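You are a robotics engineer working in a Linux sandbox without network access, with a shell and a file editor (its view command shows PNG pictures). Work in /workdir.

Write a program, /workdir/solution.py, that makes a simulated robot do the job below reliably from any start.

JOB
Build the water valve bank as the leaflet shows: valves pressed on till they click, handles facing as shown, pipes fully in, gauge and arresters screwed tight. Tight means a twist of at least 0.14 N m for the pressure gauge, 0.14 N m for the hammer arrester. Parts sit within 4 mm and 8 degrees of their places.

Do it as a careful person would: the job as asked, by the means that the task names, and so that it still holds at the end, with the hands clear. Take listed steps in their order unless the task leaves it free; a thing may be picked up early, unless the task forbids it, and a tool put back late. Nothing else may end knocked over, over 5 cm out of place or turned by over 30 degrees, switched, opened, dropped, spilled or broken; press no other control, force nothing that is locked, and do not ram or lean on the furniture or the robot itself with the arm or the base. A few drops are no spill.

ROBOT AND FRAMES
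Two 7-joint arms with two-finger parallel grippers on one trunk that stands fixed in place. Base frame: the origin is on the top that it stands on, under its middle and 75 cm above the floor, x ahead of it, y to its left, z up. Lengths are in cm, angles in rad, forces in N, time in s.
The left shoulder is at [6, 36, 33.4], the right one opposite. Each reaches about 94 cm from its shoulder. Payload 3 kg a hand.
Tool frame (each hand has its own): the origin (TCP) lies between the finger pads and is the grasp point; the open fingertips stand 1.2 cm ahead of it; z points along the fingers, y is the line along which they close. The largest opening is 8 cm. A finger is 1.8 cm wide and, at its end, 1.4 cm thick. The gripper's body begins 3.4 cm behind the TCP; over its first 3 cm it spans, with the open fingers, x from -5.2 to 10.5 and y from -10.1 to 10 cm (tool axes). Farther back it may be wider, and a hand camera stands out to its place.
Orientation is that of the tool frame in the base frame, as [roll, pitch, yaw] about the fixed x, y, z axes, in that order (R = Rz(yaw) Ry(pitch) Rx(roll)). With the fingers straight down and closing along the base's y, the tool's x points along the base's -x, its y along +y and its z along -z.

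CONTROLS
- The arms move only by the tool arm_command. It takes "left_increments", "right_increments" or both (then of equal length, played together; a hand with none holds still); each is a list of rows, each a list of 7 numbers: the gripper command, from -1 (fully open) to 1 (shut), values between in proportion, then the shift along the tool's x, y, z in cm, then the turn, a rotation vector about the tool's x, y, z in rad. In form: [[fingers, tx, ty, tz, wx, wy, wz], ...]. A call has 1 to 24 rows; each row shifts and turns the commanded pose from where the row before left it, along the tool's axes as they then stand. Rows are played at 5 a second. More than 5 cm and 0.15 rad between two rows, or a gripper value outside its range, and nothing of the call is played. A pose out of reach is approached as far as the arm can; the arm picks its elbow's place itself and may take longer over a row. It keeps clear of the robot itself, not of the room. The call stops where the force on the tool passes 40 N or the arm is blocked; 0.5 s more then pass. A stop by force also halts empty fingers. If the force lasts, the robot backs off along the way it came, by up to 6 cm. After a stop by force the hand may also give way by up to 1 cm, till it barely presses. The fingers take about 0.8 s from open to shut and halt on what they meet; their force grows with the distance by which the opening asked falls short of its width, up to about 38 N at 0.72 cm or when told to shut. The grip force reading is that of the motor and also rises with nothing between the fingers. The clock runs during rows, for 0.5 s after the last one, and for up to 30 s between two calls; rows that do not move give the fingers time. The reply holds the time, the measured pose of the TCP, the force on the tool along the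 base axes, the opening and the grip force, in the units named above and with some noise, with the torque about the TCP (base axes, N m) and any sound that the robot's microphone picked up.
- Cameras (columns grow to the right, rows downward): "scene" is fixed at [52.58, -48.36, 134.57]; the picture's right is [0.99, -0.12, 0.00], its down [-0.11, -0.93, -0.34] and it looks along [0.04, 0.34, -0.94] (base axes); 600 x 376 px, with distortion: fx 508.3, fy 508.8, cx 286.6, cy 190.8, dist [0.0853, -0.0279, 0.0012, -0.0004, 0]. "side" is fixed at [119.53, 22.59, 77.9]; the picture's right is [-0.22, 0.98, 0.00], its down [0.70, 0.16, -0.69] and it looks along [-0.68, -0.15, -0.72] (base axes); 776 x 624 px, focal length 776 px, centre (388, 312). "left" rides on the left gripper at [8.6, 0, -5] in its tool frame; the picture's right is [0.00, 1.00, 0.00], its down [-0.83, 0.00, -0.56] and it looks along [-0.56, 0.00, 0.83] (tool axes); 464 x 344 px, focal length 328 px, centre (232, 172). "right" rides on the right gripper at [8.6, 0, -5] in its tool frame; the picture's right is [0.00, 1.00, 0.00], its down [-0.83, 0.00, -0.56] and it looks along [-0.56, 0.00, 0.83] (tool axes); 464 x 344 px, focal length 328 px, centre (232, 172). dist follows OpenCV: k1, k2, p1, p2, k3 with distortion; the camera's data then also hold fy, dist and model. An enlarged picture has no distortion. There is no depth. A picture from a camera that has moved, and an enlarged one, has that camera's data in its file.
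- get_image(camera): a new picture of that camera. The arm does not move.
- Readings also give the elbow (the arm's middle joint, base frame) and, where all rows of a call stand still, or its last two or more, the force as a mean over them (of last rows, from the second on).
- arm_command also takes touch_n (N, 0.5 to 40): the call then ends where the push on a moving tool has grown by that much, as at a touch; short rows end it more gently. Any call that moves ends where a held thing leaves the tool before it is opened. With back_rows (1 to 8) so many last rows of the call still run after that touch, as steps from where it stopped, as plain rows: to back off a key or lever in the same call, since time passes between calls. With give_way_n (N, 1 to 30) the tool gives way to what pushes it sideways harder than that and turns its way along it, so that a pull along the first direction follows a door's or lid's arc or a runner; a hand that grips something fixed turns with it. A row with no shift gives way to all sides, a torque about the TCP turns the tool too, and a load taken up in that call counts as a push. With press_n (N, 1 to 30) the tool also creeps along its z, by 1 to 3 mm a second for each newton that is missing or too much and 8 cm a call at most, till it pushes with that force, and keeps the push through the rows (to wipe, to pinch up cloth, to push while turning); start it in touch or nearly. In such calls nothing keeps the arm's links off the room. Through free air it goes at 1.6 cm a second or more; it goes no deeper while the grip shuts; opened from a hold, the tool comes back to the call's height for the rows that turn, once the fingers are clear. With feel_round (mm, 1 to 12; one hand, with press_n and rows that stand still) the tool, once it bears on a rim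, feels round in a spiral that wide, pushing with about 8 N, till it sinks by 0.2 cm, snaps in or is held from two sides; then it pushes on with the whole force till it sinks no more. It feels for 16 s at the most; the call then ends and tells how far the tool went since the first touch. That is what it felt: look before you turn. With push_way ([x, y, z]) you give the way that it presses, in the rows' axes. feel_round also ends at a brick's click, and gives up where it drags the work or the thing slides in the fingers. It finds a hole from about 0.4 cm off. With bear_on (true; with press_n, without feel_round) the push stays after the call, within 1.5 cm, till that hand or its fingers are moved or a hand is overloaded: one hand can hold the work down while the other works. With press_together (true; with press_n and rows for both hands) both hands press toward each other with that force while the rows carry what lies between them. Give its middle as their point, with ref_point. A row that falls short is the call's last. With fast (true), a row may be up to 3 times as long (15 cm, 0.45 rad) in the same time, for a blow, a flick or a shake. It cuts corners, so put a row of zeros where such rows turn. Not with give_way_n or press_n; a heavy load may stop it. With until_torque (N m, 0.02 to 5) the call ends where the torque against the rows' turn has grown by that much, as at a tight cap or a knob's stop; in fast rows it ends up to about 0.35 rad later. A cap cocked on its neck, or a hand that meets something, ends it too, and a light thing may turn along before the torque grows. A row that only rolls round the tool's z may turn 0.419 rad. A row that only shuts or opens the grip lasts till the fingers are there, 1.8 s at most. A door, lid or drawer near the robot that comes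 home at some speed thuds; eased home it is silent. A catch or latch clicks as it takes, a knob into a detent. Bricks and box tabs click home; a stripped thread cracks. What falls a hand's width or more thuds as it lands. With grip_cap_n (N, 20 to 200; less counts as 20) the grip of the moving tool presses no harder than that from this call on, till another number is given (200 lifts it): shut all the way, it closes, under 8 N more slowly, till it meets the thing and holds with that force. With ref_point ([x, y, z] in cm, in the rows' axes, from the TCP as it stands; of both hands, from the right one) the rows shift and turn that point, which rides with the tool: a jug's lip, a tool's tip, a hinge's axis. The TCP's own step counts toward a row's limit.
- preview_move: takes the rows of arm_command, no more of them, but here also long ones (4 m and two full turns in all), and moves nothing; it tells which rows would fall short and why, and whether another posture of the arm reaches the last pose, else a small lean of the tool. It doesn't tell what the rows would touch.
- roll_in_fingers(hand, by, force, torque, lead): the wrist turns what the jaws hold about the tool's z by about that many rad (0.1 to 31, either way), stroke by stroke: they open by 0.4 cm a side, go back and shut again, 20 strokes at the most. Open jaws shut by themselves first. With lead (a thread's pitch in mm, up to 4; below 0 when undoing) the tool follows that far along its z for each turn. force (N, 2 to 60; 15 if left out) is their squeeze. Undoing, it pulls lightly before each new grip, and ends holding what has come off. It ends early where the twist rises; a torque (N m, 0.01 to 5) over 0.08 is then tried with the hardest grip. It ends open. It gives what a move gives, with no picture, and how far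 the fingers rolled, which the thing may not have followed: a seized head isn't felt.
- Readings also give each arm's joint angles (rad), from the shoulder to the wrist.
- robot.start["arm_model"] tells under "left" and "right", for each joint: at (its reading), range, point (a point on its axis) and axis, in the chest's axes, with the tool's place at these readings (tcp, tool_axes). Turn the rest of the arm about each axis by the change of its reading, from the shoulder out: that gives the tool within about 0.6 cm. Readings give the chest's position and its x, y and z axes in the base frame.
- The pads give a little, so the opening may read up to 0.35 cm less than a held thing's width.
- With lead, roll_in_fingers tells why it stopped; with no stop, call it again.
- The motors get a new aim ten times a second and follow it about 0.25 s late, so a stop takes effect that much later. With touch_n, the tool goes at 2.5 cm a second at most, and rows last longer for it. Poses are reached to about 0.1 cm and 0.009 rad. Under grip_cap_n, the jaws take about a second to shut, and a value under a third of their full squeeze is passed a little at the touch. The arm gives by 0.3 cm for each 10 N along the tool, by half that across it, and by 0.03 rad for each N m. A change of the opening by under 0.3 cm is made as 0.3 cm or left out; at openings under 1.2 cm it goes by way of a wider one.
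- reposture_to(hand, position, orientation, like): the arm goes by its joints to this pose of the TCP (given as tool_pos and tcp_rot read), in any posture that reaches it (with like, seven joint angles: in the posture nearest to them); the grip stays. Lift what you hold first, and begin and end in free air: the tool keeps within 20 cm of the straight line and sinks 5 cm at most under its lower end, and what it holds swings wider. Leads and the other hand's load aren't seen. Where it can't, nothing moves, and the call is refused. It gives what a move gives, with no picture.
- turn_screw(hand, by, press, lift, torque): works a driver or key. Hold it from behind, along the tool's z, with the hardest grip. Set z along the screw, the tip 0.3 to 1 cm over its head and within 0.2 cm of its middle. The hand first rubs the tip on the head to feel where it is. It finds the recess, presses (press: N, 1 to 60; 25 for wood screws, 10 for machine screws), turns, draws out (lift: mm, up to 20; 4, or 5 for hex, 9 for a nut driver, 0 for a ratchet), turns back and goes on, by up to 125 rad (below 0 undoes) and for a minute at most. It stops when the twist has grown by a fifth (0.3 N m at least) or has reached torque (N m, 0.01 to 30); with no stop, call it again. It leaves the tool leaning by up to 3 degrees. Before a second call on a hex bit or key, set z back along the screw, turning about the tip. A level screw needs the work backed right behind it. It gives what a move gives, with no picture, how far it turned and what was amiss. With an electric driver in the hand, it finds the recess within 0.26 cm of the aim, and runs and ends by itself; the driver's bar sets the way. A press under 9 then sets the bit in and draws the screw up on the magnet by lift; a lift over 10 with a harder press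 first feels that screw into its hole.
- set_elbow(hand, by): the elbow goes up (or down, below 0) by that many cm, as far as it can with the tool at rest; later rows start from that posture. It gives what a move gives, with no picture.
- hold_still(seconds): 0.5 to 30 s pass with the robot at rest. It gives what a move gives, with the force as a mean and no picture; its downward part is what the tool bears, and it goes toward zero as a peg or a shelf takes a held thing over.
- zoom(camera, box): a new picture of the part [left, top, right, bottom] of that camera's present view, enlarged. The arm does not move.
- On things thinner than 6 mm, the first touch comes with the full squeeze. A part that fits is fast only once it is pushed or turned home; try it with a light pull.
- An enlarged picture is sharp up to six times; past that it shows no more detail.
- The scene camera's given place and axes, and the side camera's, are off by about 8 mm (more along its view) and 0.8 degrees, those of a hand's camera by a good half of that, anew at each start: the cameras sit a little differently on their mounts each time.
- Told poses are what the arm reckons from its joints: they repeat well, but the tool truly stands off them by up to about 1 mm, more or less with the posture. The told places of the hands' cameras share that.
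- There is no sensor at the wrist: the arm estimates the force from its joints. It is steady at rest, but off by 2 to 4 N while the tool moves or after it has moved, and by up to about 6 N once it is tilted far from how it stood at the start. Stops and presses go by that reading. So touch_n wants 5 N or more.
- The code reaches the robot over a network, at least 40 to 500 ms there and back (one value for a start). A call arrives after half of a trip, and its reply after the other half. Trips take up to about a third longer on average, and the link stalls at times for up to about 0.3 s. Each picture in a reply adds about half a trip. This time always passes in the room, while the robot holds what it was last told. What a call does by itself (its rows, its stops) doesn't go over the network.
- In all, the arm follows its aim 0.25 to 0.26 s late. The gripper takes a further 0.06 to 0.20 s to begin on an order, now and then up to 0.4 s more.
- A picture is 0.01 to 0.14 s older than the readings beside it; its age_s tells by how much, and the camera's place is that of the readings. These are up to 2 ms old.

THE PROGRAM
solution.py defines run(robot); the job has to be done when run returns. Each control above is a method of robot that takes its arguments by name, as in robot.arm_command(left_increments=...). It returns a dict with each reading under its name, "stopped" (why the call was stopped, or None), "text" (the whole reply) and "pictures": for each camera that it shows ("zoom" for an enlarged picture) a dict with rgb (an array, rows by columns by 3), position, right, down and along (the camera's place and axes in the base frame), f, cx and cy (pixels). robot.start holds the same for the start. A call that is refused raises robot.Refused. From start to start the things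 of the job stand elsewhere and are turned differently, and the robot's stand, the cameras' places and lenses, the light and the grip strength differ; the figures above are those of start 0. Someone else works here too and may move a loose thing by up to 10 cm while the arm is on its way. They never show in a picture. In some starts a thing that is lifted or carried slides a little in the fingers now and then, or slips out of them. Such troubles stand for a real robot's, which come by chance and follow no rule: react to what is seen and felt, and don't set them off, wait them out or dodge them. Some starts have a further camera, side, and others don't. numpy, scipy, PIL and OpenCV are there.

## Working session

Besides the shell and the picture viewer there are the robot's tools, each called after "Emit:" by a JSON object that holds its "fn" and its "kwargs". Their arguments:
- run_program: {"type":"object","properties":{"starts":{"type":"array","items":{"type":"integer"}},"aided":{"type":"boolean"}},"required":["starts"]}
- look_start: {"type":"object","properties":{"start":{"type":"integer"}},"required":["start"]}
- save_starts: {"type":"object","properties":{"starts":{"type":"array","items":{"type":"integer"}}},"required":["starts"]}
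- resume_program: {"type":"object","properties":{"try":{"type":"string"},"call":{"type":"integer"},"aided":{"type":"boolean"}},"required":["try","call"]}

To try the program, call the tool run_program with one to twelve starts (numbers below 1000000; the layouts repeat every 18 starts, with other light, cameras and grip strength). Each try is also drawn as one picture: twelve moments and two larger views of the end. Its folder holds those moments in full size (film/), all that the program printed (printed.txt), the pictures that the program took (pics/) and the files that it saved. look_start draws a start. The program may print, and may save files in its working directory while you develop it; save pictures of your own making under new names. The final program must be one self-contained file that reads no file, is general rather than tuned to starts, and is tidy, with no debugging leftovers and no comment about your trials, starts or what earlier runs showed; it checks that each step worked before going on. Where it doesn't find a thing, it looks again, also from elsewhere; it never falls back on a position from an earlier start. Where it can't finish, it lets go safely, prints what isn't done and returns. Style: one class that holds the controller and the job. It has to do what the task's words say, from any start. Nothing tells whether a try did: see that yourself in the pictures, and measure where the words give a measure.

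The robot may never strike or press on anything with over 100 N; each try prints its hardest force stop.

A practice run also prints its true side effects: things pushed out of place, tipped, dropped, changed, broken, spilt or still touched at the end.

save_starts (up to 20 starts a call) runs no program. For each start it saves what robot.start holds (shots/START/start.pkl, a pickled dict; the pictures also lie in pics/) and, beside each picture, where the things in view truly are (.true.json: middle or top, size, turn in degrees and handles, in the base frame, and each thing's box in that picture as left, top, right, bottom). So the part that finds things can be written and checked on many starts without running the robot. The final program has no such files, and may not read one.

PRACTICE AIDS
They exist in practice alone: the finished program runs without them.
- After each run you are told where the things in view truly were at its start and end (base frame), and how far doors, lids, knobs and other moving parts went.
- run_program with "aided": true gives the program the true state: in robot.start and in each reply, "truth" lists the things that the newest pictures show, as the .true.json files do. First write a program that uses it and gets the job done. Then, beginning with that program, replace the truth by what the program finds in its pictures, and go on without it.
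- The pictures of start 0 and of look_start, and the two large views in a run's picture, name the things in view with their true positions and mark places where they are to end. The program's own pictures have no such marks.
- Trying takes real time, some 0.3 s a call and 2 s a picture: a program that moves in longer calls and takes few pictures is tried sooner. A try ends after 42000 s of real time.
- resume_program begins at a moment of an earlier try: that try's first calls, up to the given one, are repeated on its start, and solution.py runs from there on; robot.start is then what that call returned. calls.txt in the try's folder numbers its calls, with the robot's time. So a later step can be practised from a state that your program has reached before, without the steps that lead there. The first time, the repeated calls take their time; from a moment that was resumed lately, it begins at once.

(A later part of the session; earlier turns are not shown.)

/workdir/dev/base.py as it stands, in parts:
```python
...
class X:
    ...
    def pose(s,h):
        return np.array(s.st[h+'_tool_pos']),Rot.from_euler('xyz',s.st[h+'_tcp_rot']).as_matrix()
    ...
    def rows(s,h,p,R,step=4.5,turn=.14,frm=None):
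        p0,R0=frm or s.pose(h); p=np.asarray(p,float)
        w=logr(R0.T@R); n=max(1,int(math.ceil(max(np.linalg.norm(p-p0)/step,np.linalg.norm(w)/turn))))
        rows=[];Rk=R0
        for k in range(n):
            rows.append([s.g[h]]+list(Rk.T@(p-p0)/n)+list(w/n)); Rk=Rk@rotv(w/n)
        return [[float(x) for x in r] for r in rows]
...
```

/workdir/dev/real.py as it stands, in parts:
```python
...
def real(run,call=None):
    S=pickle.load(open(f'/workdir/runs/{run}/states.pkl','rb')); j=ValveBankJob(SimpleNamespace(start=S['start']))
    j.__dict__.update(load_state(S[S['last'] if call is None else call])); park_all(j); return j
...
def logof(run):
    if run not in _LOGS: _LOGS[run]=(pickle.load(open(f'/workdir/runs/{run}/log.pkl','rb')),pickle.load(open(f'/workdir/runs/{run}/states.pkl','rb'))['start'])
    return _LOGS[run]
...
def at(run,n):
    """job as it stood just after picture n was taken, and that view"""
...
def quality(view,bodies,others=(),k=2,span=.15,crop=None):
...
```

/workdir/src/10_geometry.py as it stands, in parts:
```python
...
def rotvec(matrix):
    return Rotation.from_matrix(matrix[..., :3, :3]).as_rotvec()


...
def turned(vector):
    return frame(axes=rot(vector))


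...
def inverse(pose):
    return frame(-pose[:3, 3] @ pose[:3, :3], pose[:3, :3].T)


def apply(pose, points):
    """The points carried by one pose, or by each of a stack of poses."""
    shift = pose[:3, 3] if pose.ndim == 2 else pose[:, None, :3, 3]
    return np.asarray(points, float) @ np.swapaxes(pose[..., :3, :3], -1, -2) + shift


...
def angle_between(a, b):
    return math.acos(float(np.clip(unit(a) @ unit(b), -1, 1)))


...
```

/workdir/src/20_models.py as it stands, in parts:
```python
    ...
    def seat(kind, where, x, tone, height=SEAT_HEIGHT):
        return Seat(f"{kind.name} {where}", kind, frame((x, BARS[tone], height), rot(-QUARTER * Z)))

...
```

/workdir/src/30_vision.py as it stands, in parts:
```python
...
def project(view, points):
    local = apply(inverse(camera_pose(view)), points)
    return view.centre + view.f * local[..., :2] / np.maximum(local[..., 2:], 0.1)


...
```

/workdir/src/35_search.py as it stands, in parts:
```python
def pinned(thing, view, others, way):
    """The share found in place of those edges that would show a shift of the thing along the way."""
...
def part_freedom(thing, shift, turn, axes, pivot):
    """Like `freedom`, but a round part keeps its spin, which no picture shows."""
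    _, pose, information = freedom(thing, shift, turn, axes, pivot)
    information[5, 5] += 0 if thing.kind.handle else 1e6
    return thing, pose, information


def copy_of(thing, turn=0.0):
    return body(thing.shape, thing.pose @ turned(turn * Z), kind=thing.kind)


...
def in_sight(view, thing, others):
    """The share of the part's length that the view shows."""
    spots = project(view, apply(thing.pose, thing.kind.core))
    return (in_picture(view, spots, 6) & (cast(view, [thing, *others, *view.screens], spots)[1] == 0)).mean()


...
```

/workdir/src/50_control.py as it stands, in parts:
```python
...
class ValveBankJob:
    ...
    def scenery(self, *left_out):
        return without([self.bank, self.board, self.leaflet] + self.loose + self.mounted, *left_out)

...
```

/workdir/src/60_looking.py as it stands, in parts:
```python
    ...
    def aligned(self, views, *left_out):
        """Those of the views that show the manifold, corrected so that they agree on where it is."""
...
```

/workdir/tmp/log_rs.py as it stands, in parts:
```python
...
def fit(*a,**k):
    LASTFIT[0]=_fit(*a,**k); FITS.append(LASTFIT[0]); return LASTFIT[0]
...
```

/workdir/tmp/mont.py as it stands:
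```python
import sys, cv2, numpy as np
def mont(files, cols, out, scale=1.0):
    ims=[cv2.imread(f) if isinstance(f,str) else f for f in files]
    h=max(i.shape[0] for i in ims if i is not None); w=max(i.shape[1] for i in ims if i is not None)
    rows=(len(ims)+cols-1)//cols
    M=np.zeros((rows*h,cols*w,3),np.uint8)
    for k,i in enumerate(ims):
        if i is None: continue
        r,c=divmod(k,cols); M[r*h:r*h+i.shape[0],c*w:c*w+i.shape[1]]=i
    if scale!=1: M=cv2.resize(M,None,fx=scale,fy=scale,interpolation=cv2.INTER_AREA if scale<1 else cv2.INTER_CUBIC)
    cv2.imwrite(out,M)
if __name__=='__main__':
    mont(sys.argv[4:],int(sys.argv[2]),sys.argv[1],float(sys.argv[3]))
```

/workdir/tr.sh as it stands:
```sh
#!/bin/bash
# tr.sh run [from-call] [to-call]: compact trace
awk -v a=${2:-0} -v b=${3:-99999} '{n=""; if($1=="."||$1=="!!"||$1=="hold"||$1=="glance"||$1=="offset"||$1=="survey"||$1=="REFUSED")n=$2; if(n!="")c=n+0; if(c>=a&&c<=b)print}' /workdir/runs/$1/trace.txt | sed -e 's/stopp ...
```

```bash
cd /workdir; W=170 ./tr.sh 027_start199 | grep -vE "^ +\. |hold|aim" | head -190
```

```text
== blue pipe at port 4 call 813 t1784.9 cpu 1
  plan (left,blue pipe,[27.4,-2.7,5.9],use,0,w,1.5,np.float64(3.1),lean,0.01,cost,0.02) 1.3s
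  glance 816 True err[-0.13,0.02,-0.0] y45.0 t0/0 loose 1 of 1
  glance 818 True err[-0.12,-0.04,-0.0] y45.0 t0/0 loose 1 of 1
  offset 840 blue pipe at port 4 True m[0.85] 0.96 z0.0 spin-0.0 err[-0.13,0.07,0.0] y0.0 t1/0
  offset 848 gauge on the HOT bar True m[0.87] 0.85 z0.0 spin-0.0 err[-0.09,0.02,0.04] y76.0 t0/0
  offset 848 arrester on the HOT bar True m[0.87] 0.95 z0.0 spin-0.0 err[-6.62,6.53,-0.05] y90.0 t0/0
  offset 848 arrester on the COLD bar True m[0.87] 0.96 z0.0 spin-0.0 err[-0.02,-0.01,-0.05] y90.0 t0/0
  offset 848 red valve at port 1 True m[0.87] 0.85 z0.0 spin-0.8 err[-0.24,-0.03,0.0] y45.0 t0/0
  offset 848 red valve at port 2 True m[0.87] 0.88 z0.0 spin-3.0 err[-0.17,0.07,0.0] y42.0 t0/0
  offset 848 red valve at port 3 True m[0.87] 0.84 z0.0 spin-0.3 err[-0.16,0.02,0.0] y45.0 t0/0
  offset 848 blue valve at port 1 True m[0.87] 0.87 z0.0 spin1.6 err[-0.12,-0.06,0.0] y-133.0 t180/0
  offset 848 blue valve at port 2 False m[0.87] 0.87 z0.0 spin-16.8 err[-0.11,-0.08,0.0] y28.0 t0/0
  offset 848 blue valve at port 3 True m[0.87] 0.86 z0.0 spin-0.5 err[-0.05,-0.03,0.0] y-136.0 t180/0
  offset 848 blue valve at port 4 True m[0.87] 0.88 z0.0 spin-1.7 err[-0.08,-0.02,0.0] y43.0 t0/0
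  offset 848 red pipe at port 1 False m[0.87] 0.75 z0.59 spin-0.0 err[-0.13,-0.03,0.59] y-175.0 t0/0
  offset 848 red pipe at port 2 True m[0.87] 0.92 z0.0 spin-0.0 err[-0.14,0.09,0.0] y-117.0 t0/0
  offset 848 red pipe at port 3 False m[0.87] 0.83 z0.61 spin0.0 err[-0.15,0.02,0.61] y0.0 t0/0
  offset 848 blue pipe at port 1 True m[0.87] 0.90 z0.0 spin0.0 err[-0.13,-0.08,-0.1] y3.0 t0/0
  offset 848 blue pipe at port 2 True m[0.87] 0.89 z0.0 spin-0.0 err[-0.04,-0.06,0.0] y-63.0 t0/0
  offset 848 blue pipe at port 3 True m[0.87] 0.85 z0.0 spin-0.0 err[0.05,-0.03,-0.1] y-30.0 t0/0
  offset 848 blue pipe at port 4 True m[0.87] 0.91 z0.0 spin0.0 err[-0.16,-0.01,0.0] y0.0 t1/0
== blue valve at port 2 call 848 t1841.3 cpu 16
  plan None 0.0s
  plan (left,blue pipe,[-8.0,-4.6,15.2],use,0,w,1.5,np.float64(3.1),lean,0.0,cost,0.0) 0.6s
  offset 855 blue pipe at port 2 True m[0.78,0.79] 0.96 z0.0 spin-0.0 err[-0.01,0.05,0.0] y-63.0 t0/0
  plan None 0.0s
  plan (left,blue pipe,[-13.5,-4.6,15.2],use,0,w,1.5,np.float64(3.1),lean,0.0,cost,0.0) 0.7s
  offset 872 blue pipe at port 1 False m[0.71,0.71] 0.98 z0.31 spin0.0 err[-0.08,0.1,0.21] y3.0 t0/0
  plan None 0.0s
  plan (left,blue pipe,[-2.3,-4.5,15.2],use,0,w,1.5,np.float64(3.1),lean,0.0,cost,0.0) 0.7s
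  offset 888 blue pipe at port 3 True m[0.79,0.79] 0.99 z0.0 spin-0.0 err[0.1,0.13,-0.1] y-30.0 t0/0
  plan (right,blue valve,[-7.9,-4.6,9.5],use,0,w,2.7,np.float64(4.3),lean,0.0,cost,0.19) 0.1s
  offset 906 blue valve at port 2 False m[0.89] 0.97 z0.0 spin-16.9 err[-0.08,-0.03,0.0] y28.0 t1/0
  offset 917 blue valve at port 2 True m[0.9] 0.97 z0.0 spin0.3 err[-0.09,-0.01,0.0] y46.0 t0/0
  offset 924 gauge on the HOT bar True m[0.86] 0.84 z0.0 spin-0.0 err[-0.09,0.03,0.04] y76.0 t0/0
  offset 924 arrester on the HOT bar True m[0.86] 0.92 z0.0 spin-0.0 err[-6.63,6.55,-0.05] y90.0 t0/0
  offset 924 arrester on the COLD bar True m[0.86] 0.92 z0.0 spin-0.0 err[-0.02,0.0,-0.05] y90.0 t0/0
  offset 924 red valve at port 1 True m[0.86] 0.87 z0.0 spin-0.9 err[-0.23,-0.03,0.0] y45.0 t0/0
  offset 924 red valve at port 2 True m[0.86] 0.88 z0.0 spin-3.4 err[-0.17,0.07,0.0] y42.0 t0/0
  offset 924 red valve at port 3 True m[0.86] 0.80 z0.0 spin-0.2 err[-0.15,0.03,0.0] y45.0 t0/0
  offset 924 blue valve at port 1 True m[0.86] 0.85 z0.0 spin1.1 err[-0.11,-0.06,0.0] y-133.0 t180/0
  offset 924 blue valve at port 2 True m[0.86] 0.86 z0.0 spin0.5 err[-0.13,-0.04,0.0] y46.0 t0/0
  offset 924 blue valve at port 3 True m[0.86] 0.85 z0.0 spin-0.5 err[-0.05,-0.02,0.0] y-136.0 t180/0
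  offset 924 blue valve at port 4 True m[0.86] 0.87 z0.0 spin-2.1 err[-0.08,-0.01,0.0] y43.0 t0/0
  offset 924 red pipe at port 1 False m[0.86] 0.80 z0.52 spin-0.0 err[-0.12,-0.03,0.52] y-175.0 t0/0
  offset 924 red pipe at port 2 True m[0.86] 0.83 z0.0 spin-0.0 err[-0.14,0.09,0.0] y-117.0 t0/0
  offset 924 red pipe at port 3 False m[0.86] 0.83 z0.62 spin0.0 err[-0.05,0.02,0.62] y0.0 t0/0
  offset 924 blue pipe at port 4 True m[0.86] 0.93 z0.0 spin0.0 err[-0.06,-0.1,0.0] y0.0 t0/0
== red pipe at port 1 call 924 t2005.9 cpu 38
  plan (left,red pipe,[-13.6,4.6,15.7],use,0,w,1.5,np.float64(3.1),lean,0.0,cost,0.01) 0.7s
  offset 931 red pipe at port 1 True m[0.81] 0.96 z0.0 spin-0.0 err[-0.01,0.05,0.0] y-175.0 t0/0
  offset 939 red pipe at port 1 True m[0.79,0.79] 0.94 z0.0 spin-0.0 err[0.02,0.07,0.0] y-174.0 t0/0
== red pipe at port 3 call 940 t2044.1 cpu 40
  plan (left,red pipe,[-2.4,4.6,15.8],use,0,w,1.5,np.float64(3.1),lean,0.0,cost,0.01) 0.7s
  offset 944 red pipe at port 3 True m[0.84] 0.96 z0.0 spin0.0 err[0.05,0.09,0.0] y0.0 t0/0
  offset 952 red pipe at port 3 True m[0.85] 0.90 z0.0 spin0.0 err[0.04,0.1,0.0] y0.0 t0/0
  offset 960 gauge on the HOT bar True m[0.86] 0.84 z0.0 spin-0.0 err[-0.11,0.03,0.04] y76.0 t0/0
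  offset 960 arrester on the HOT bar True m[0.86] 0.93 z0.0 spin-0.0 err[-6.65,6.55,-0.05] y90.0 t0/0
  offset 960 arrester on the COLD bar True m[0.86] 0.94 z0.0 spin-0.0 err[-0.04,0.01,-0.05] y90.0 t0/0
  offset 960 red valve at port 1 True m[0.86] 0.88 z0.0 spin-0.3 err[-0.24,-0.03,0.0] y45.0 t0/0
  offset 960 red valve at port 2 True m[0.86] 0.89 z0.0 spin-3.3 err[-0.18,0.07,0.0] y42.0 t0/0
  offset 960 red valve at port 3 True m[0.86] 0.82 z0.0 spin-0.7 err[-0.17,0.02,0.0] y45.0 t0/0
  offset 960 blue valve at port 1 True m[0.86] 0.85 z0.0 spin1.4 err[-0.12,-0.06,0.0] y-133.0 t180/0
  offset 960 blue valve at port 2 True m[0.86] 0.84 z0.0 spin0.6 err[-0.14,-0.04,0.0] y46.0 t0/0
  offset 960 blue valve at port 3 True m[0.86] 0.85 z0.0 spin-0.5 err[-0.06,-0.02,0.0] y-136.0 t180/0
  offset 960 blue valve at port 4 True m[0.86] 0.88 z0.0 spin-2.0 err[-0.09,-0.01,0.0] y43.0 t0/0
  offset 960 red pipe at port 1 False m[0.86] 0.79 z0.54 spin-0.0 err[-0.14,-0.03,0.54] y-174.0 t0/0
  offset 960 red pipe at port 2 True m[0.86] 0.86 z0.0 spin-0.0 err[-0.15,0.09,0.0] y-117.0 t0/0
  offset 960 red pipe at port 3 False m[0.86] 0.85 z0.6 spin0.0 err[-0.06,0.02,0.6] y0.0 t0/0
  offset 960 blue pipe at port 4 True m[0.86] 0.92 z0.0 spin0.0 err[-0.07,-0.1,0.0] y0.0 t0/0
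== red pipe at port 1 call 960 t2080.1 cpu 49
  plan (left,red pipe,[-13.6,4.6,15.7],use,0,w,1.5,np.float64(3.1),lean,0.0,cost,0.01) 0.7s
  offset 967 red pipe at port 1 True m[0.81] 0.93 z0.0 spin-0.0 err[-0.03,0.04,0.0] y-174.0 t0/0
  offset 976 red pipe at port 1 True m[0.78,0.79] 0.96 z0.0 spin-0.0 err[-0.01,0.06,0.0] y-173.0 t0/0
== red pipe at port 3 call 977 t2121.3 cpu 51
  plan (left,red pipe,[-2.4,4.7,15.8],use,0,w,1.5,np.float64(3.1),lean,0.0,cost,0.01) 0.7s
  offset 981 red pipe at port 3 True m[0.83] 0.98 z0.0 spin0.0 err[0.05,0.11,0.0] y0.0 t0/0
  offset 989 red pipe at port 3 True m[0.85] 0.92 z0.0 spin0.0 err[-0.08,0.12,0.0] y0.0 t0/0
  offset 997 gauge on the HOT bar True m[0.86] 0.83 z0.0 spin-0.0 err[-0.1,0.04,0.04] y76.0 t0/0
  offset 997 arrester on the HOT bar True m[0.86] 0.95 z0.0 spin-0.0 err[-6.63,6.56,-0.05] y90.0 t0/0
  offset 997 arrester on the COLD bar True m[0.86] 0.94 z0.0 spin-0.0 err[-0.03,0.01,-0.05] y90.0 t0/0
  offset 997 red valve at port 1 True m[0.86] 0.88 z0.0 spin-0.6 err[-0.25,-0.0,0.0] y45.0 t0/0
  offset 997 red valve at port 2 True m[0.86] 0.86 z0.0 spin-3.6 err[-0.18,0.09,0.0] y42.0 t0/0
  offset 997 red valve at port 3 True m[0.86] 0.86 z0.0 spin-0.9 err[-0.17,0.04,0.0] y45.0 t0/0
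  offset 997 blue valve at port 1 True m[0.86] 0.86 z0.0 spin1.3 err[-0.13,-0.04,0.0] y-133.0 t180/0
  offset 997 blue valve at port 2 True m[0.86] 0.85 z0.0 spin0.5 err[-0.15,-0.02,0.0] y46.0 t0/0
  offset 997 blue valve at port 3 True m[0.86] 0.85 z0.0 spin-0.6 err[-0.06,-0.01,0.0] y-136.0 t180/0
  offset 997 blue valve at port 4 True m[0.86] 0.87 z0.0 spin-2.1 err[-0.09,-0.0,0.0] y43.0 t0/0
  offset 997 red pipe at port 1 False m[0.86] 0.80 z0.54 spin-0.0 err[-0.14,-0.01,0.54] y-173.0 t0/0
  offset 997 red pipe at port 2 True m[0.86] 0.93 z0.0 spin-0.0 err[-0.15,0.11,0.0] y-117.0 t0/0
  offset 997 red pipe at port 3 False m[0.86] 0.87 z0.6 spin0.0 err[-0.16,0.04,0.6] y0.0 t0/0
  offset 997 blue pipe at port 4 True m[0.86] 0.94 z0.0 spin0.0 err[-0.07,-0.09,0.0] y0.0 t0/0
== red pipe at port 1 call 997 t2156.0 cpu 60
  plan (left,red pipe,[-13.6,4.7,15.7],use,0,w,1.5,np.float64(3.1),lean,0.0,cost,0.01) 0.6s
  offset 1004 red pipe at port 1 True m[0.81] 0.96 z0.0 spin-0.0 err[-0.02,0.06,0.0] y-173.0 t0/0
  offset 1014 red pipe at port 1 True m[0.79,0.8] 0.94 z0.0 spin-0.0 err[0.02,0.08,0.0] y-171.0 t0/0
== red pipe at port 3 call 1015 t2198.2 cpu 62
  plan (left,red pipe,[-2.4,4.7,15.8],use,0,w,1.5,np.float64(3.1),lean,0.0,cost,0.01) 0.7s
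  offset 1019 red pipe at port 3 True m[0.85] 0.93 z0.0 spin0.0 err[-0.04,0.1,0.0] y0.0 t0/0
  offset 1027 red pipe at port 3 True m[0.84] 0.92 z0.0 spin0.0 err[-0.04,0.08,0.0] y0.0 t0/0
  offset 1035 gauge on the HOT bar True m[0.86] 0.86 z0.0 spin-0.0 err[-0.07,0.05,0.04] y76.0 t0/0
  offset 1035 arrester on the HOT bar True m[0.86] 0.95 z0.0 spin-0.0 err[-6.6,6.56,-0.05] y91.0 t0/0
  offset 1035 arrester on the COLD bar True m[0.86] 0.94 z0.0 spin-0.0 err[-0.0,0.01,-0.05] y91.0 t0/0
  offset 1035 red valve at port 1 True m[0.86] 0.86 z0.0 spin-0.5 err[-0.22,0.1,0.0] y45.0 t0/0
  offset 1035 red valve at port 2 True m[0.86] 0.89 z0.0 spin-3.2 err[-0.16,0.1,0.0] y42.0 t0/0
  offset 1035 red valve at port 3 True m[0.86] 0.85 z0.0 spin-0.6 err[-0.14,0.05,0.0] y45.0 t0/0
  offset 1035 blue valve at port 1 True m[0.86] 0.86 z0.0 spin1.4 err[-0.1,-0.03,0.0] y-133.0 t180/0
  offset 1035 blue valve at port 2 True m[0.86] 0.85 z0.0 spin0.6 err[-0.12,-0.02,0.0] y46.0 t0/0
  offset 1035 blue valve at port 3 True m[0.86] 0.86 z0.0 spin-0.8 err[-0.04,-0.01,0.0] y-136.0 t180/0
  offset 1035 blue valve at port 4 True m[0.86] 0.87 z0.0 spin-2.0 err[-0.06,0.0,0.0] y43.0 t0/0
  offset 1035 red pipe at port 1 False m[0.86] 0.81 z0.57 spin-0.0 err[-0.11,0.0,0.57] y-171.0 t0/0
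  offset 1035 red pipe at port 2 True m[0.86] 0.94 z0.0 spin-0.0 err[-0.13,0.12,0.0] y-117.0 t0/0
  offset 1035 red pipe at port 3 False m[0.86] 0.84 z0.62 spin0.0 err[-0.13,0.04,0.62] y0.0 t0/0
  offset 1035 blue pipe at port 4 True m[0.86] 0.91 z0.0 spin0.0 err[-0.04,-0.09,0.0] y0.0 t0/0
== red pipe at port 1 call 1035 t2234.9 cpu 71
  plan (left,red pipe,[-13.6,4.6,15.8],use,0,w,1.5,np.float64(3.1),lean,0.0,cost,0.01) 0.7s
  offset 1042 red pipe at port 1 True m[0.8] 0.94 z0.0 spin-0.0 err[-0.0,0.04,0.0] y-171.0 t0/0
  offset 1050 red pipe at port 1 True m[0.8] 0.97 z0.0 spin-0.0 err[0.02,0.05,0.0] y-170.0 t0/0
== red pipe at port 3 call 1051 t2273.1 cpu 73
  plan (left,red pipe,[-2.4,4.6,15.8],use,0,w,1.5,np.float64(3.1),lean,0.0,cost,0.01) 0.7s
  offset 1055 red pipe at port 3 True m[0.86] 0.85 z0.0 spin0.0 err[-0.03,0.09,0.0] y0.0 t0/0
  offset 1063 red pipe at port 3 True m[0.86] 0.90 z0.0 spin0.0 err[-0.06,0.09,0.0] y-1.0 t0/0
  offset 1071 gauge on the HOT bar True m[0.87] 0.85 z0.0 spin-0.0 err[-0.08,0.02,0.04] y76.0 t0/0
  offset 1071 arrester on the HOT bar True m[0.87] 0.95 z0.0 spin-0.0 err[-6.61,6.53,-0.05] y91.0 t0/0
  offset 1071 arrester on the COLD bar True m[0.87] 0.93 z0.0 spin-0.0 err[-0.0,-0.01,-0.05] y91.0 t0/0
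  offset 1071 red valve at port 1 True m[0.87] 0.86 z0.0 spin-0.2 err[-0.22,0.07,0.0] y45.0 t0/0
  offset 1071 red valve at port 2 True m[0.87] 0.89 z0.0 spin-3.5 err[-0.16,0.07,0.0] y42.0 t0/0
  offset 1071 red valve at port 3 True m[0.87] 0.84 z0.0 spin-0.3 err[-0.14,0.02,0.0] y45.0 t0/0
  offset 1071 blue valve at port 1 True m[0.87] 0.86 z0.0 spin1.1 err[-0.1,-0.06,0.0] y-133.0 t180/0
  offset 1071 blue valve at port 2 True m[0.87] 0.87 z0.0 spin0.7 err[-0.12,-0.05,0.0] y46.0 t0/0
  offset 1071 blue valve at port 3 True m[0.87] 0.86 z0.0 spin-0.4 err[-0.04,-0.03,0.0] y-136.0 t180/0
  offset 1071 blue valve at port 4 True m[0.87] 0.88 z0.0 spin-1.9 err[-0.06,-0.02,0.0] y43.0 t0/0
  offset 1071 red pipe at port 1 False m[0.87] 0.79 z0.59 spin-0.0 err[-0.11,-0.03,0.59] y-170.0 t0/0
  offset 1071 red pipe at port 2 True m[0.87] 0.94 z0.0 spin-0.0 err[-0.13,0.09,0.0] y-117.0 t0/0
  offset 1071 red pipe at port 3 False m[0.87] 0.85 z0.64 spin0.0 err[-0.13,0.01,0.64] y-1.0 t0/0
  offset 1071 blue pipe at port 4 True m[0.87] 0.91 z0.0 spin0.0 err[-0.04,-0.11,0.0] y0.0 t0/0
== red pipe at port 1 call 1071 t2309.1 cpu 81
  plan (left,red pipe,[-13.6,4.6,15.8],use,0,w,1.5,np.float64(3.1),lean,0.0,cost,0.01) 0.7s
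  offset 1078 red pipe at port 1 True m[0.82] 0.93 z0.0 spin-0.0 err[0.01,0.04,0.0] y-170.0 t0/0
  offset 1087 red pipe at port 1 True m[0.8] 0.97 z0.0 spin-0.0 err[0.04,0.05,0.0] y-167.0 t0/0
== red pipe at port 3 call 1088 t2349.9 cpu 83
  plan (left,red pipe,[-2.4,4.6,15.8],use,0,w,1.5,np.float64(3.1),lean,0.0,cost,0.01) 0.7s
  offset 1092 red pipe at port 3 True m[0.86] 0.90 z0.0 spin0.0 err[-0.03,0.11,0.0] y-1.0 t0/0
  offset 1101 red pipe at port 3 True m[0.84] 0.94 z0.0 spin0.0 err[-0.05,0.08,0.0] y-1.0 t0/0
  offset 1109 gauge on the HOT bar True m[0.85] 0.85 z0.0 spin-0.0 err[-0.07,0.14,0.04] y76.0 t0/0
  offset 1109 arrester on the HOT bar True m[0.85] 0.93 z0.0 spin-0.0 err[-6.6,6.56,-0.05] y91.0 t0/0
  offset 1109 arrester on the COLD bar True m[0.85] 0.95 z0.0 spin-0.0 err[0.0,0.01,-0.05] y91.0 t0/0
  offset 1109 red valve at port 1 True m[0.85] 0.87 z0.0 spin-0.3 err[-0.21,0.09,0.0] y45.0 t0/0
  offset 1109 red valve at port 2 True m[0.85] 0.85 z0.0 spin-3.3 err[-0.15,0.09,0.0] y42.0 t0/0
  offset 1109 red valve at port 3 True m[0.85] 0.83 z0.0 spin-0.5 err[-0.13,0.04,0.0] y45.0 t0/0
  offset 1109 blue valve at port 1 True m[0.85] 0.84 z0.0 spin1.2 err[-0.09,-0.04,0.0] y-133.0 t180/0
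  offset 1109 blue valve at port 2 True m[0.85] 0.84 z0.0 spin0.7 err[-0.11,-0.03,0.0] y46.0 t0/0
  offset 1109 blue valve at port 3 True m[0.85] 0.85 z0.0 spin-0.5 err[-0.03,-0.01,0.0] y-135.0 t180/0
  offset 1109 blue valve at port 4 True m[0.85] 0.88 z0.0 spin-2.0 err[-0.06,-0.0,0.0] y43.0 t0/0
  offset 1109 red pipe at port 1 False m[0.85] 0.85 z0.59 spin-0.0 err[-0.11,-0.01,0.59] y-167.0 t0/0
  offset 1109 red pipe at port 2 True m[0.85] 0.92 z0.0 spin-0.0 err[-0.12,0.11,0.0] y-117.0 t0/0
  offset 1109 red pipe at port 3 False m[0.85] 0.85 z0.63 spin0.0 err[-0.13,0.03,0.63] y-1.0 t0/0
  offset 1109 blue pipe at port 4 True m[0.85] 0.92 z0.0 spin0.0 err[-0.04,-0.09,0.0] y0.0 t0/0
== red pipe at port 1 call 1109 t2387.8 cpu 92
  plan (left,red pipe,[-13.6,4.6,15.8],use,0,w,1.5,np.float64(3.1),lean,0.0,cost,0.01) 0.7s
  offset 1116 red pipe at port 1 True m[0.81] 0.95 z0.0 spin-0.0 err[0.02,0.04,0.0] y-167.0 t0/0
  offset 1125 red pipe at port 1 True m[0.78,0.78] 0.97 z0.0 spin-0.0 err[0.03,0.03,0.0] y-166.0 t0/0
== red pipe at port 3 call 1126 t2429.4 cpu 94
  plan (left,red pipe,[-2.4,4.6,15.8],use,0,w,1.5,np.float64(3.1),lean,0.0,cost,0.01) 0.7s
  offset 1130 red pipe at port 3 True m[0.83] 0.90 z0.0 spin0.0 err[-0.03,0.07,0.0] y-1.0 t0/0
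  offset 1138 red pipe at port 3 True m[0.84] 0.94 z0.0 spin0.0 err[-0.05,0.08,0.0] y-1.0 t0/0
  offset 1146 gauge on the HOT bar True m[0.87] 0.85 z0.0 spin-0.0 err[-0.07,0.1,0.04] y76.0 t0/0
  offset 1146 arrester on the HOT bar True m[0.87] 0.93 z0.0 spin-0.0 err[-6.6,6.52,-0.05] y91.0 t0/0
  offset 1146 arrester on the COLD bar True m[0.87] 0.94 z0.0 spin-0.0 err[0.0,-0.02,-0.05] y91.0 t0/0
  offset 1146 red valve at port 1 True m[0.87] 0.88 z0.0 spin-0.5 err[-0.21,0.05,0.0] y45.0 t0/0
  offset 1146 red valve at port 2 True m[0.87] 0.90 z0.0 spin-3.2 err[-0.15,0.05,0.0] y42.0 t0/0
  offset 1146 red valve at port 3 True m[0.87] 0.82 z0.0 spin-0.6 err[-0.13,0.0,0.0] y45.0 t0/0
  offset 1146 blue valve at port 1 True m[0.87] 0.87 z0.0 spin1.3 err[-0.09,-0.08,0.0] y-133.0 t180/0
  offset 1146 blue valve at port 2 True m[0.87] 0.86 z0.0 spin0.6 err[-0.11,-0.06,0.0] y46.0 t0/0
  offset 1146 blue valve at port 3 True m[0.87] 0.86 z0.0 spin-0.6 err[-0.03,-0.04,0.0] y-135.0 t180/0
  offset 1146 blue valve at port 4 True m[0.87] 0.87 z0.0 spin-1.9 err[-0.05,-0.03,0.0] y43.0 t0/0
  offset 1146 red pipe at port 1 False m[0.87] 0.85 z0.6 spin-0.0 err[-0.1,-0.05,0.6] y-166.0 t0/0
  offset 1146 red pipe at port 2 True m[0.87] 0.93 z0.0 spin-0.0 err[-0.12,0.07,0.0] y-117.0 t0/0
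  offset 1146 red pipe at port 3 False m[0.87] 0.85 z0.62 spin0.0 err[-0.12,-0.0,0.62] y-1.0 t0/0
  offset 1146 blue pipe at port 4 True m[0.87] 0.93 z0.0 spin0.0 err[-0.03,-0.03,0.0] y0.0 t0/0
== red pipe at port 1 call 1146 t2464.8 cpu 102
  plan (left,red pipe,[-13.6,4.6,15.8],use,0,w,1.5,np.float64(3.1),lean,0.0,cost,0.01) 0.7s
  offset 1153 red pipe at port 1 True m[0.81] 0.98 z0.0 spin-0.0 err[0.02,0.01,0.0] y-166.0 t0/0
  offset 1161 red pipe at port 1 True m[0.81] 0.96 z0.0 spin-0.0 err[0.02,0.04,0.0] y-164.0 t0/0
== red pipe at port 3 call 1162 t2502.1 cpu 104
  plan (left,red pipe,[-2.4,4.6,15.8],use,0,w,1.5,np.float64(3.1),lean,0.0,cost,0.01) 0.7s
  offset 1166 red pipe at port 3 True m[0.85] 0.97 z0.0 spin0.0 err[-0.02,0.07,0.0] y-1.0 t0/0
  offset 1174 red pipe at port 3 True m[0.84] 0.95 z0.0 spin0.0 err[-0.05,0.07,0.0] y-1.0 t0/0
  offset 1182 gauge on the HOT bar True m[0.87] 0.84 z0.0 spin-0.0 err[-0.09,0.08,0.04] y76.0 t0/0
```

```bash
cd /workdir && cat > tmp/i2.py <<'EOF'
exec(open('/workdir/dev/real.py').read())
run='027_start199'; L,_=logof(run); ns=[e['n'] for e in L if 'inspect' in e['tag']][:3]; print(ns)
views=[]
for n in ns:
    j,v=at(run,n); views.append(v)
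views=j.aligned(views)
ims=[quality(v,[t for t in j.mounted if 'pipe' in t.seat.name],j.scenery(),k=2) for v in views]
cv2.imwrite('/workdir/tmp/a.png',np.hstack([im[:480,130:800] for im in ims]))
for t in j.mounted:
    if 'pipe' in t.seat.name:
        out=[]
        for v in views:
            o=copy_of(t); m=fit(o,[v],j.scenery(t),[part_freedom(o,(.05,.05,1),(.005,.005,.3),None,(0,0,0))],(1.5,.8,.4,.2,.12)); out.append((round(float(m),2),round(float(o.pose[2,3]-10.2),2),round(float(pinned(t,v,j.scenery(t),Z)),2)))
        print(t.seat.name,out)
EOF
python3 tmp/i2.py
```

```text
[844, 846, 848]
red pipe at port 1 [(0.8, 0.86, 0.58), (0.82, 0.09, 0.59), (0.0, 0.0, 0.0)]
red pipe at port 2 [(1.0, 0.08, 0.09), (0.28, -0.2, 0.0), (0.86, -0.1, 0.82)]
red pipe at port 3 [(0.9, 0.67, 0.64), (0.58, 0.55, 0.38), (0.84, 0.61, 0.76)]
blue pipe at port 1 [(0.89, 0.22, 0.62), (0.9, 0.16, 0.74), (0.91, 0.21, 0.68)]
blue pipe at port 2 [(0.91, 0.07, 0.81), (0.88, 0.05, 0.64), (0.86, 0.05, 0.64)]
blue pipe at port 3 [(0.82, 0.18, 0.64), (0.81, 0.32, 0.63), (0.98, 0.26, 0.45)]
blue pipe at port 4 [(0.89, 0.09, 0.44), (0.88, 0.06, 0.51), (0.93, -0.02, 0.95)]
```

View /workdir/tmp/a.png

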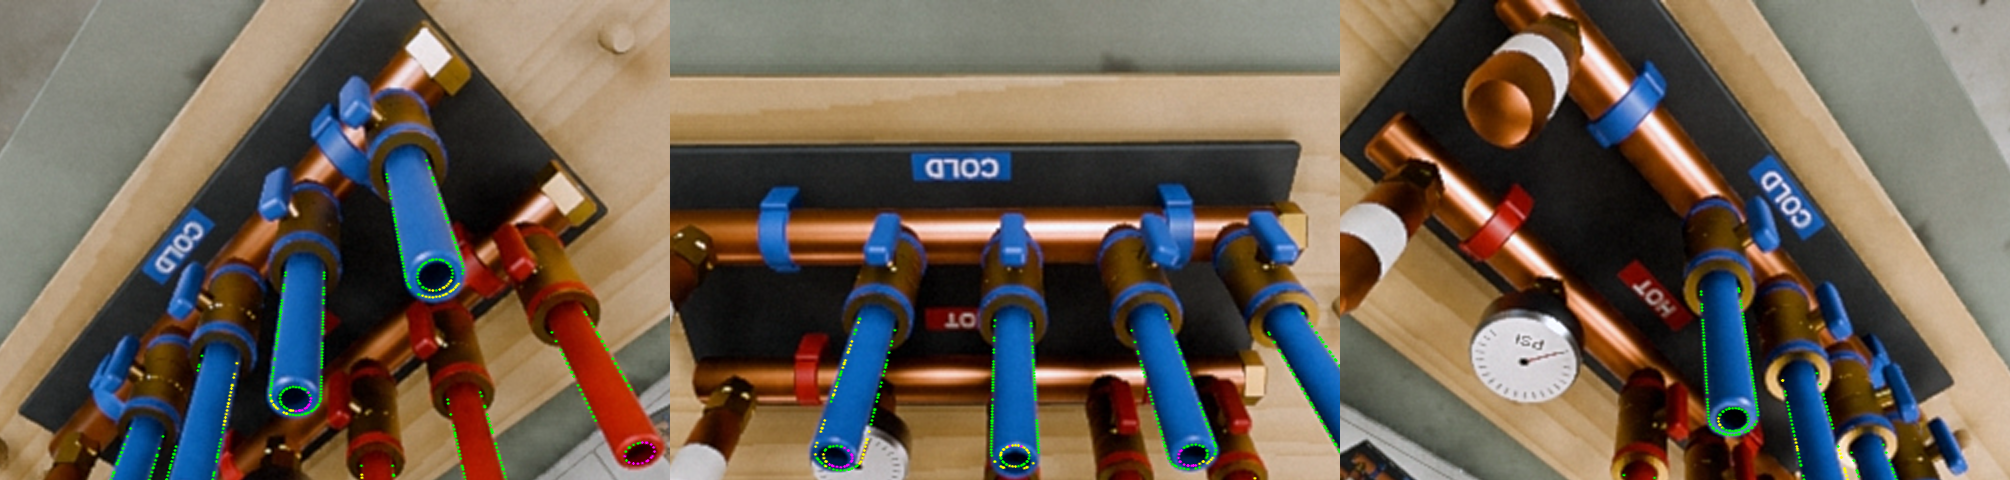

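```bash
cd /workdir && cat > tmp/i3.py <<'EOF'
exec(open('/workdir/dev/real.py').read())
run='027_start199'; L,_=logof(run); ns=[e['n'] for e in L if 'inspect' in e['tag']]
for g in (0,3,6,9):
    views=[]
    for n in ns[g:g+3]:
        j,v=at(run,n); views.append(v)
    for t in j.mounted: t.place=t.seat.pose@turned(rotvec(inverse(t.seat.pose)@t.place)[2]*Z)
    views=j.aligned(views)
    for tilt in (.005,.02,.04):
        out=[]
        for t in j.mounted:
            clear=[v for v in views if in_sight(v,t,j.scenery(t))>.6]
            o=copy_of(t); m=fit(o,clear,j.scenery(t),[part_freedom(o,(.05,.05,1),(tilt,tilt,.3),None,(0,0,0))],(1.5,.8,.4,.2,.12)); out.append(f"{o.pose[2,3]-t.seat.pose[2,3]:.2f}/{math.degrees(angle_between(o.pose[:3,2],Z)):.1f}")
        print(g,tilt,' '.join(out))
EOF
python3 tmp/i3.py
```

```text
0 0.005 -0.02/0.2 -0.09/0.1 -0.08/0.3 -0.01/0.0 0.00/0.0 0.01/0.1 0.04/0.0 0.08/0.2 0.07/0.1 0.04/0.1 0.57/0.0 0.07/0.2 0.60/0.2 0.15/0.0 0.10/0.2 0.21/0.2 0.06/0.2
0 0.02 -0.01/0.7 -0.10/0.3 -0.09/0.7 -0.01/0.1 0.01/0.3 0.02/0.2 0.03/0.1 0.10/0.5 0.07/0.3 0.04/0.2 0.59/0.3 0.03/0.5 0.65/0.5 0.15/0.0 0.10/0.3 0.19/0.4 0.06/0.4
0 0.04 -0.01/0.8 -0.10/0.4 -0.09/0.7 -0.01/0.1 0.00/0.2 0.03/0.3 0.04/0.1 0.09/0.6 0.07/0.4 0.05/0.2 0.59/0.3 0.08/0.5 0.65/0.6 0.15/0.0 0.10/0.3 0.20/0.4 0.06/0.4
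3 0.005 -0.02/0.2 -0.09/0.1 -0.08/0.3 0.03/0.1 0.01/0.1 0.01/0.1 0.04/0.0 0.09/0.1 0.07/0.1 0.06/0.0 0.51/0.0 0.05/0.1 0.60/0.2 0.07/0.2
3 0.02 -0.00/0.7 -0.10/0.3 -0.09/0.7 0.04/0.2 0.02/0.2 0.03/0.4 0.04/0.1 0.09/0.3 0.07/0.2 0.06/0.1 0.45/0.1 0.04/0.2 0.61/0.4 0.07/0.3
3 0.04 -0.00/0.9 -0.10/0.3 -0.09/0.7 0.04/0.3 0.02/0.2 0.03/0.3 0.04/0.2 0.09/0.3 0.07/0.3 0.06/0.1 0.48/0.0 -0.23/0.2 0.61/0.5 0.07/0.3
6 0.005 -0.01/0.2 -0.08/0.1 -0.08/0.3 0.02/0.1 0.03/0.1 0.02/0.1 0.04/0.1 0.09/0.0 0.07/0.1 0.06/0.0 0.57/0.1 -0.13/0.1 0.59/0.2 0.06/0.2
6 0.02 -0.00/0.7 -0.09/0.3 -0.09/0.6 0.05/0.5 0.04/0.4 0.03/0.2 0.04/0.1 0.08/0.1 0.07/0.4 0.06/0.1 0.54/0.1 -0.09/0.2 0.61/0.5 0.07/0.3
6 0.04 0.00/0.9 -0.10/0.3 -0.09/0.7 0.05/0.5 0.05/0.5 0.04/0.3 0.04/0.1 0.08/0.2 0.07/0.3 0.06/0.1 0.51/0.1 -0.15/0.2 0.62/0.5 0.07/0.3
9 0.005 -0.00/0.2 -0.08/0.1 -0.07/0.3 0.00/0.0 0.02/0.0 0.02/0.1 0.03/0.1 0.07/0.1 0.07/0.1 0.05/0.0 0.57/0.1 -0.26/0.1 0.60/0.2 0.07/0.1
9 0.02 0.01/0.9 -0.09/0.2 -0.07/0.6 0.01/0.0 0.02/0.0 0.03/0.2 0.03/0.2 0.07/0.2 0.07/0.2 0.06/0.1 0.54/0.1 -0.80/0.2 0.63/0.4 0.07/0.2
9 0.04 0.02/1.1 -0.09/0.2 -0.07/0.6 0.00/0.0 0.02/0.0 0.04/0.3 0.03/0.2 0.07/0.2 0.07/0.2 0.06/0.1 0.56/0.1 -0.53/0.3 0.63/0.4 0.07/0.2
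```

```bash
cd /workdir && cat > tmp/i4.py <<'EOF'
exec(open('/workdir/dev/real.py').read())
run='027_start199'; L,_=logof(run); ns=[e['n'] for e in L if 'inspect' in e['tag']][:3]
views=[]
for n in ns:
    j,v=at(run,n); views.append(v)
views=j.aligned(views); rows=[]
for name in ('red pipe at port 1','red pipe at port 3'):
    t=next(t for t in j.mounted if t.seat.name==name); row=[]
    for v in views:
        im=quality(v,[t],j.scenery(),k=6,span=.4); c=project(v,apply(t.pose,(0,0,9)))*6
        row.append(cv2.getRectSubPix(im,(420,420),(float(c[0]),float(c[1]))))
    rows.append(np.hstack(row))
cv2.imwrite('/workdir/tmp/a.png',np.vstack(rows))
EOF
python3 tmp/i4.py
```

```text
(no output)
```

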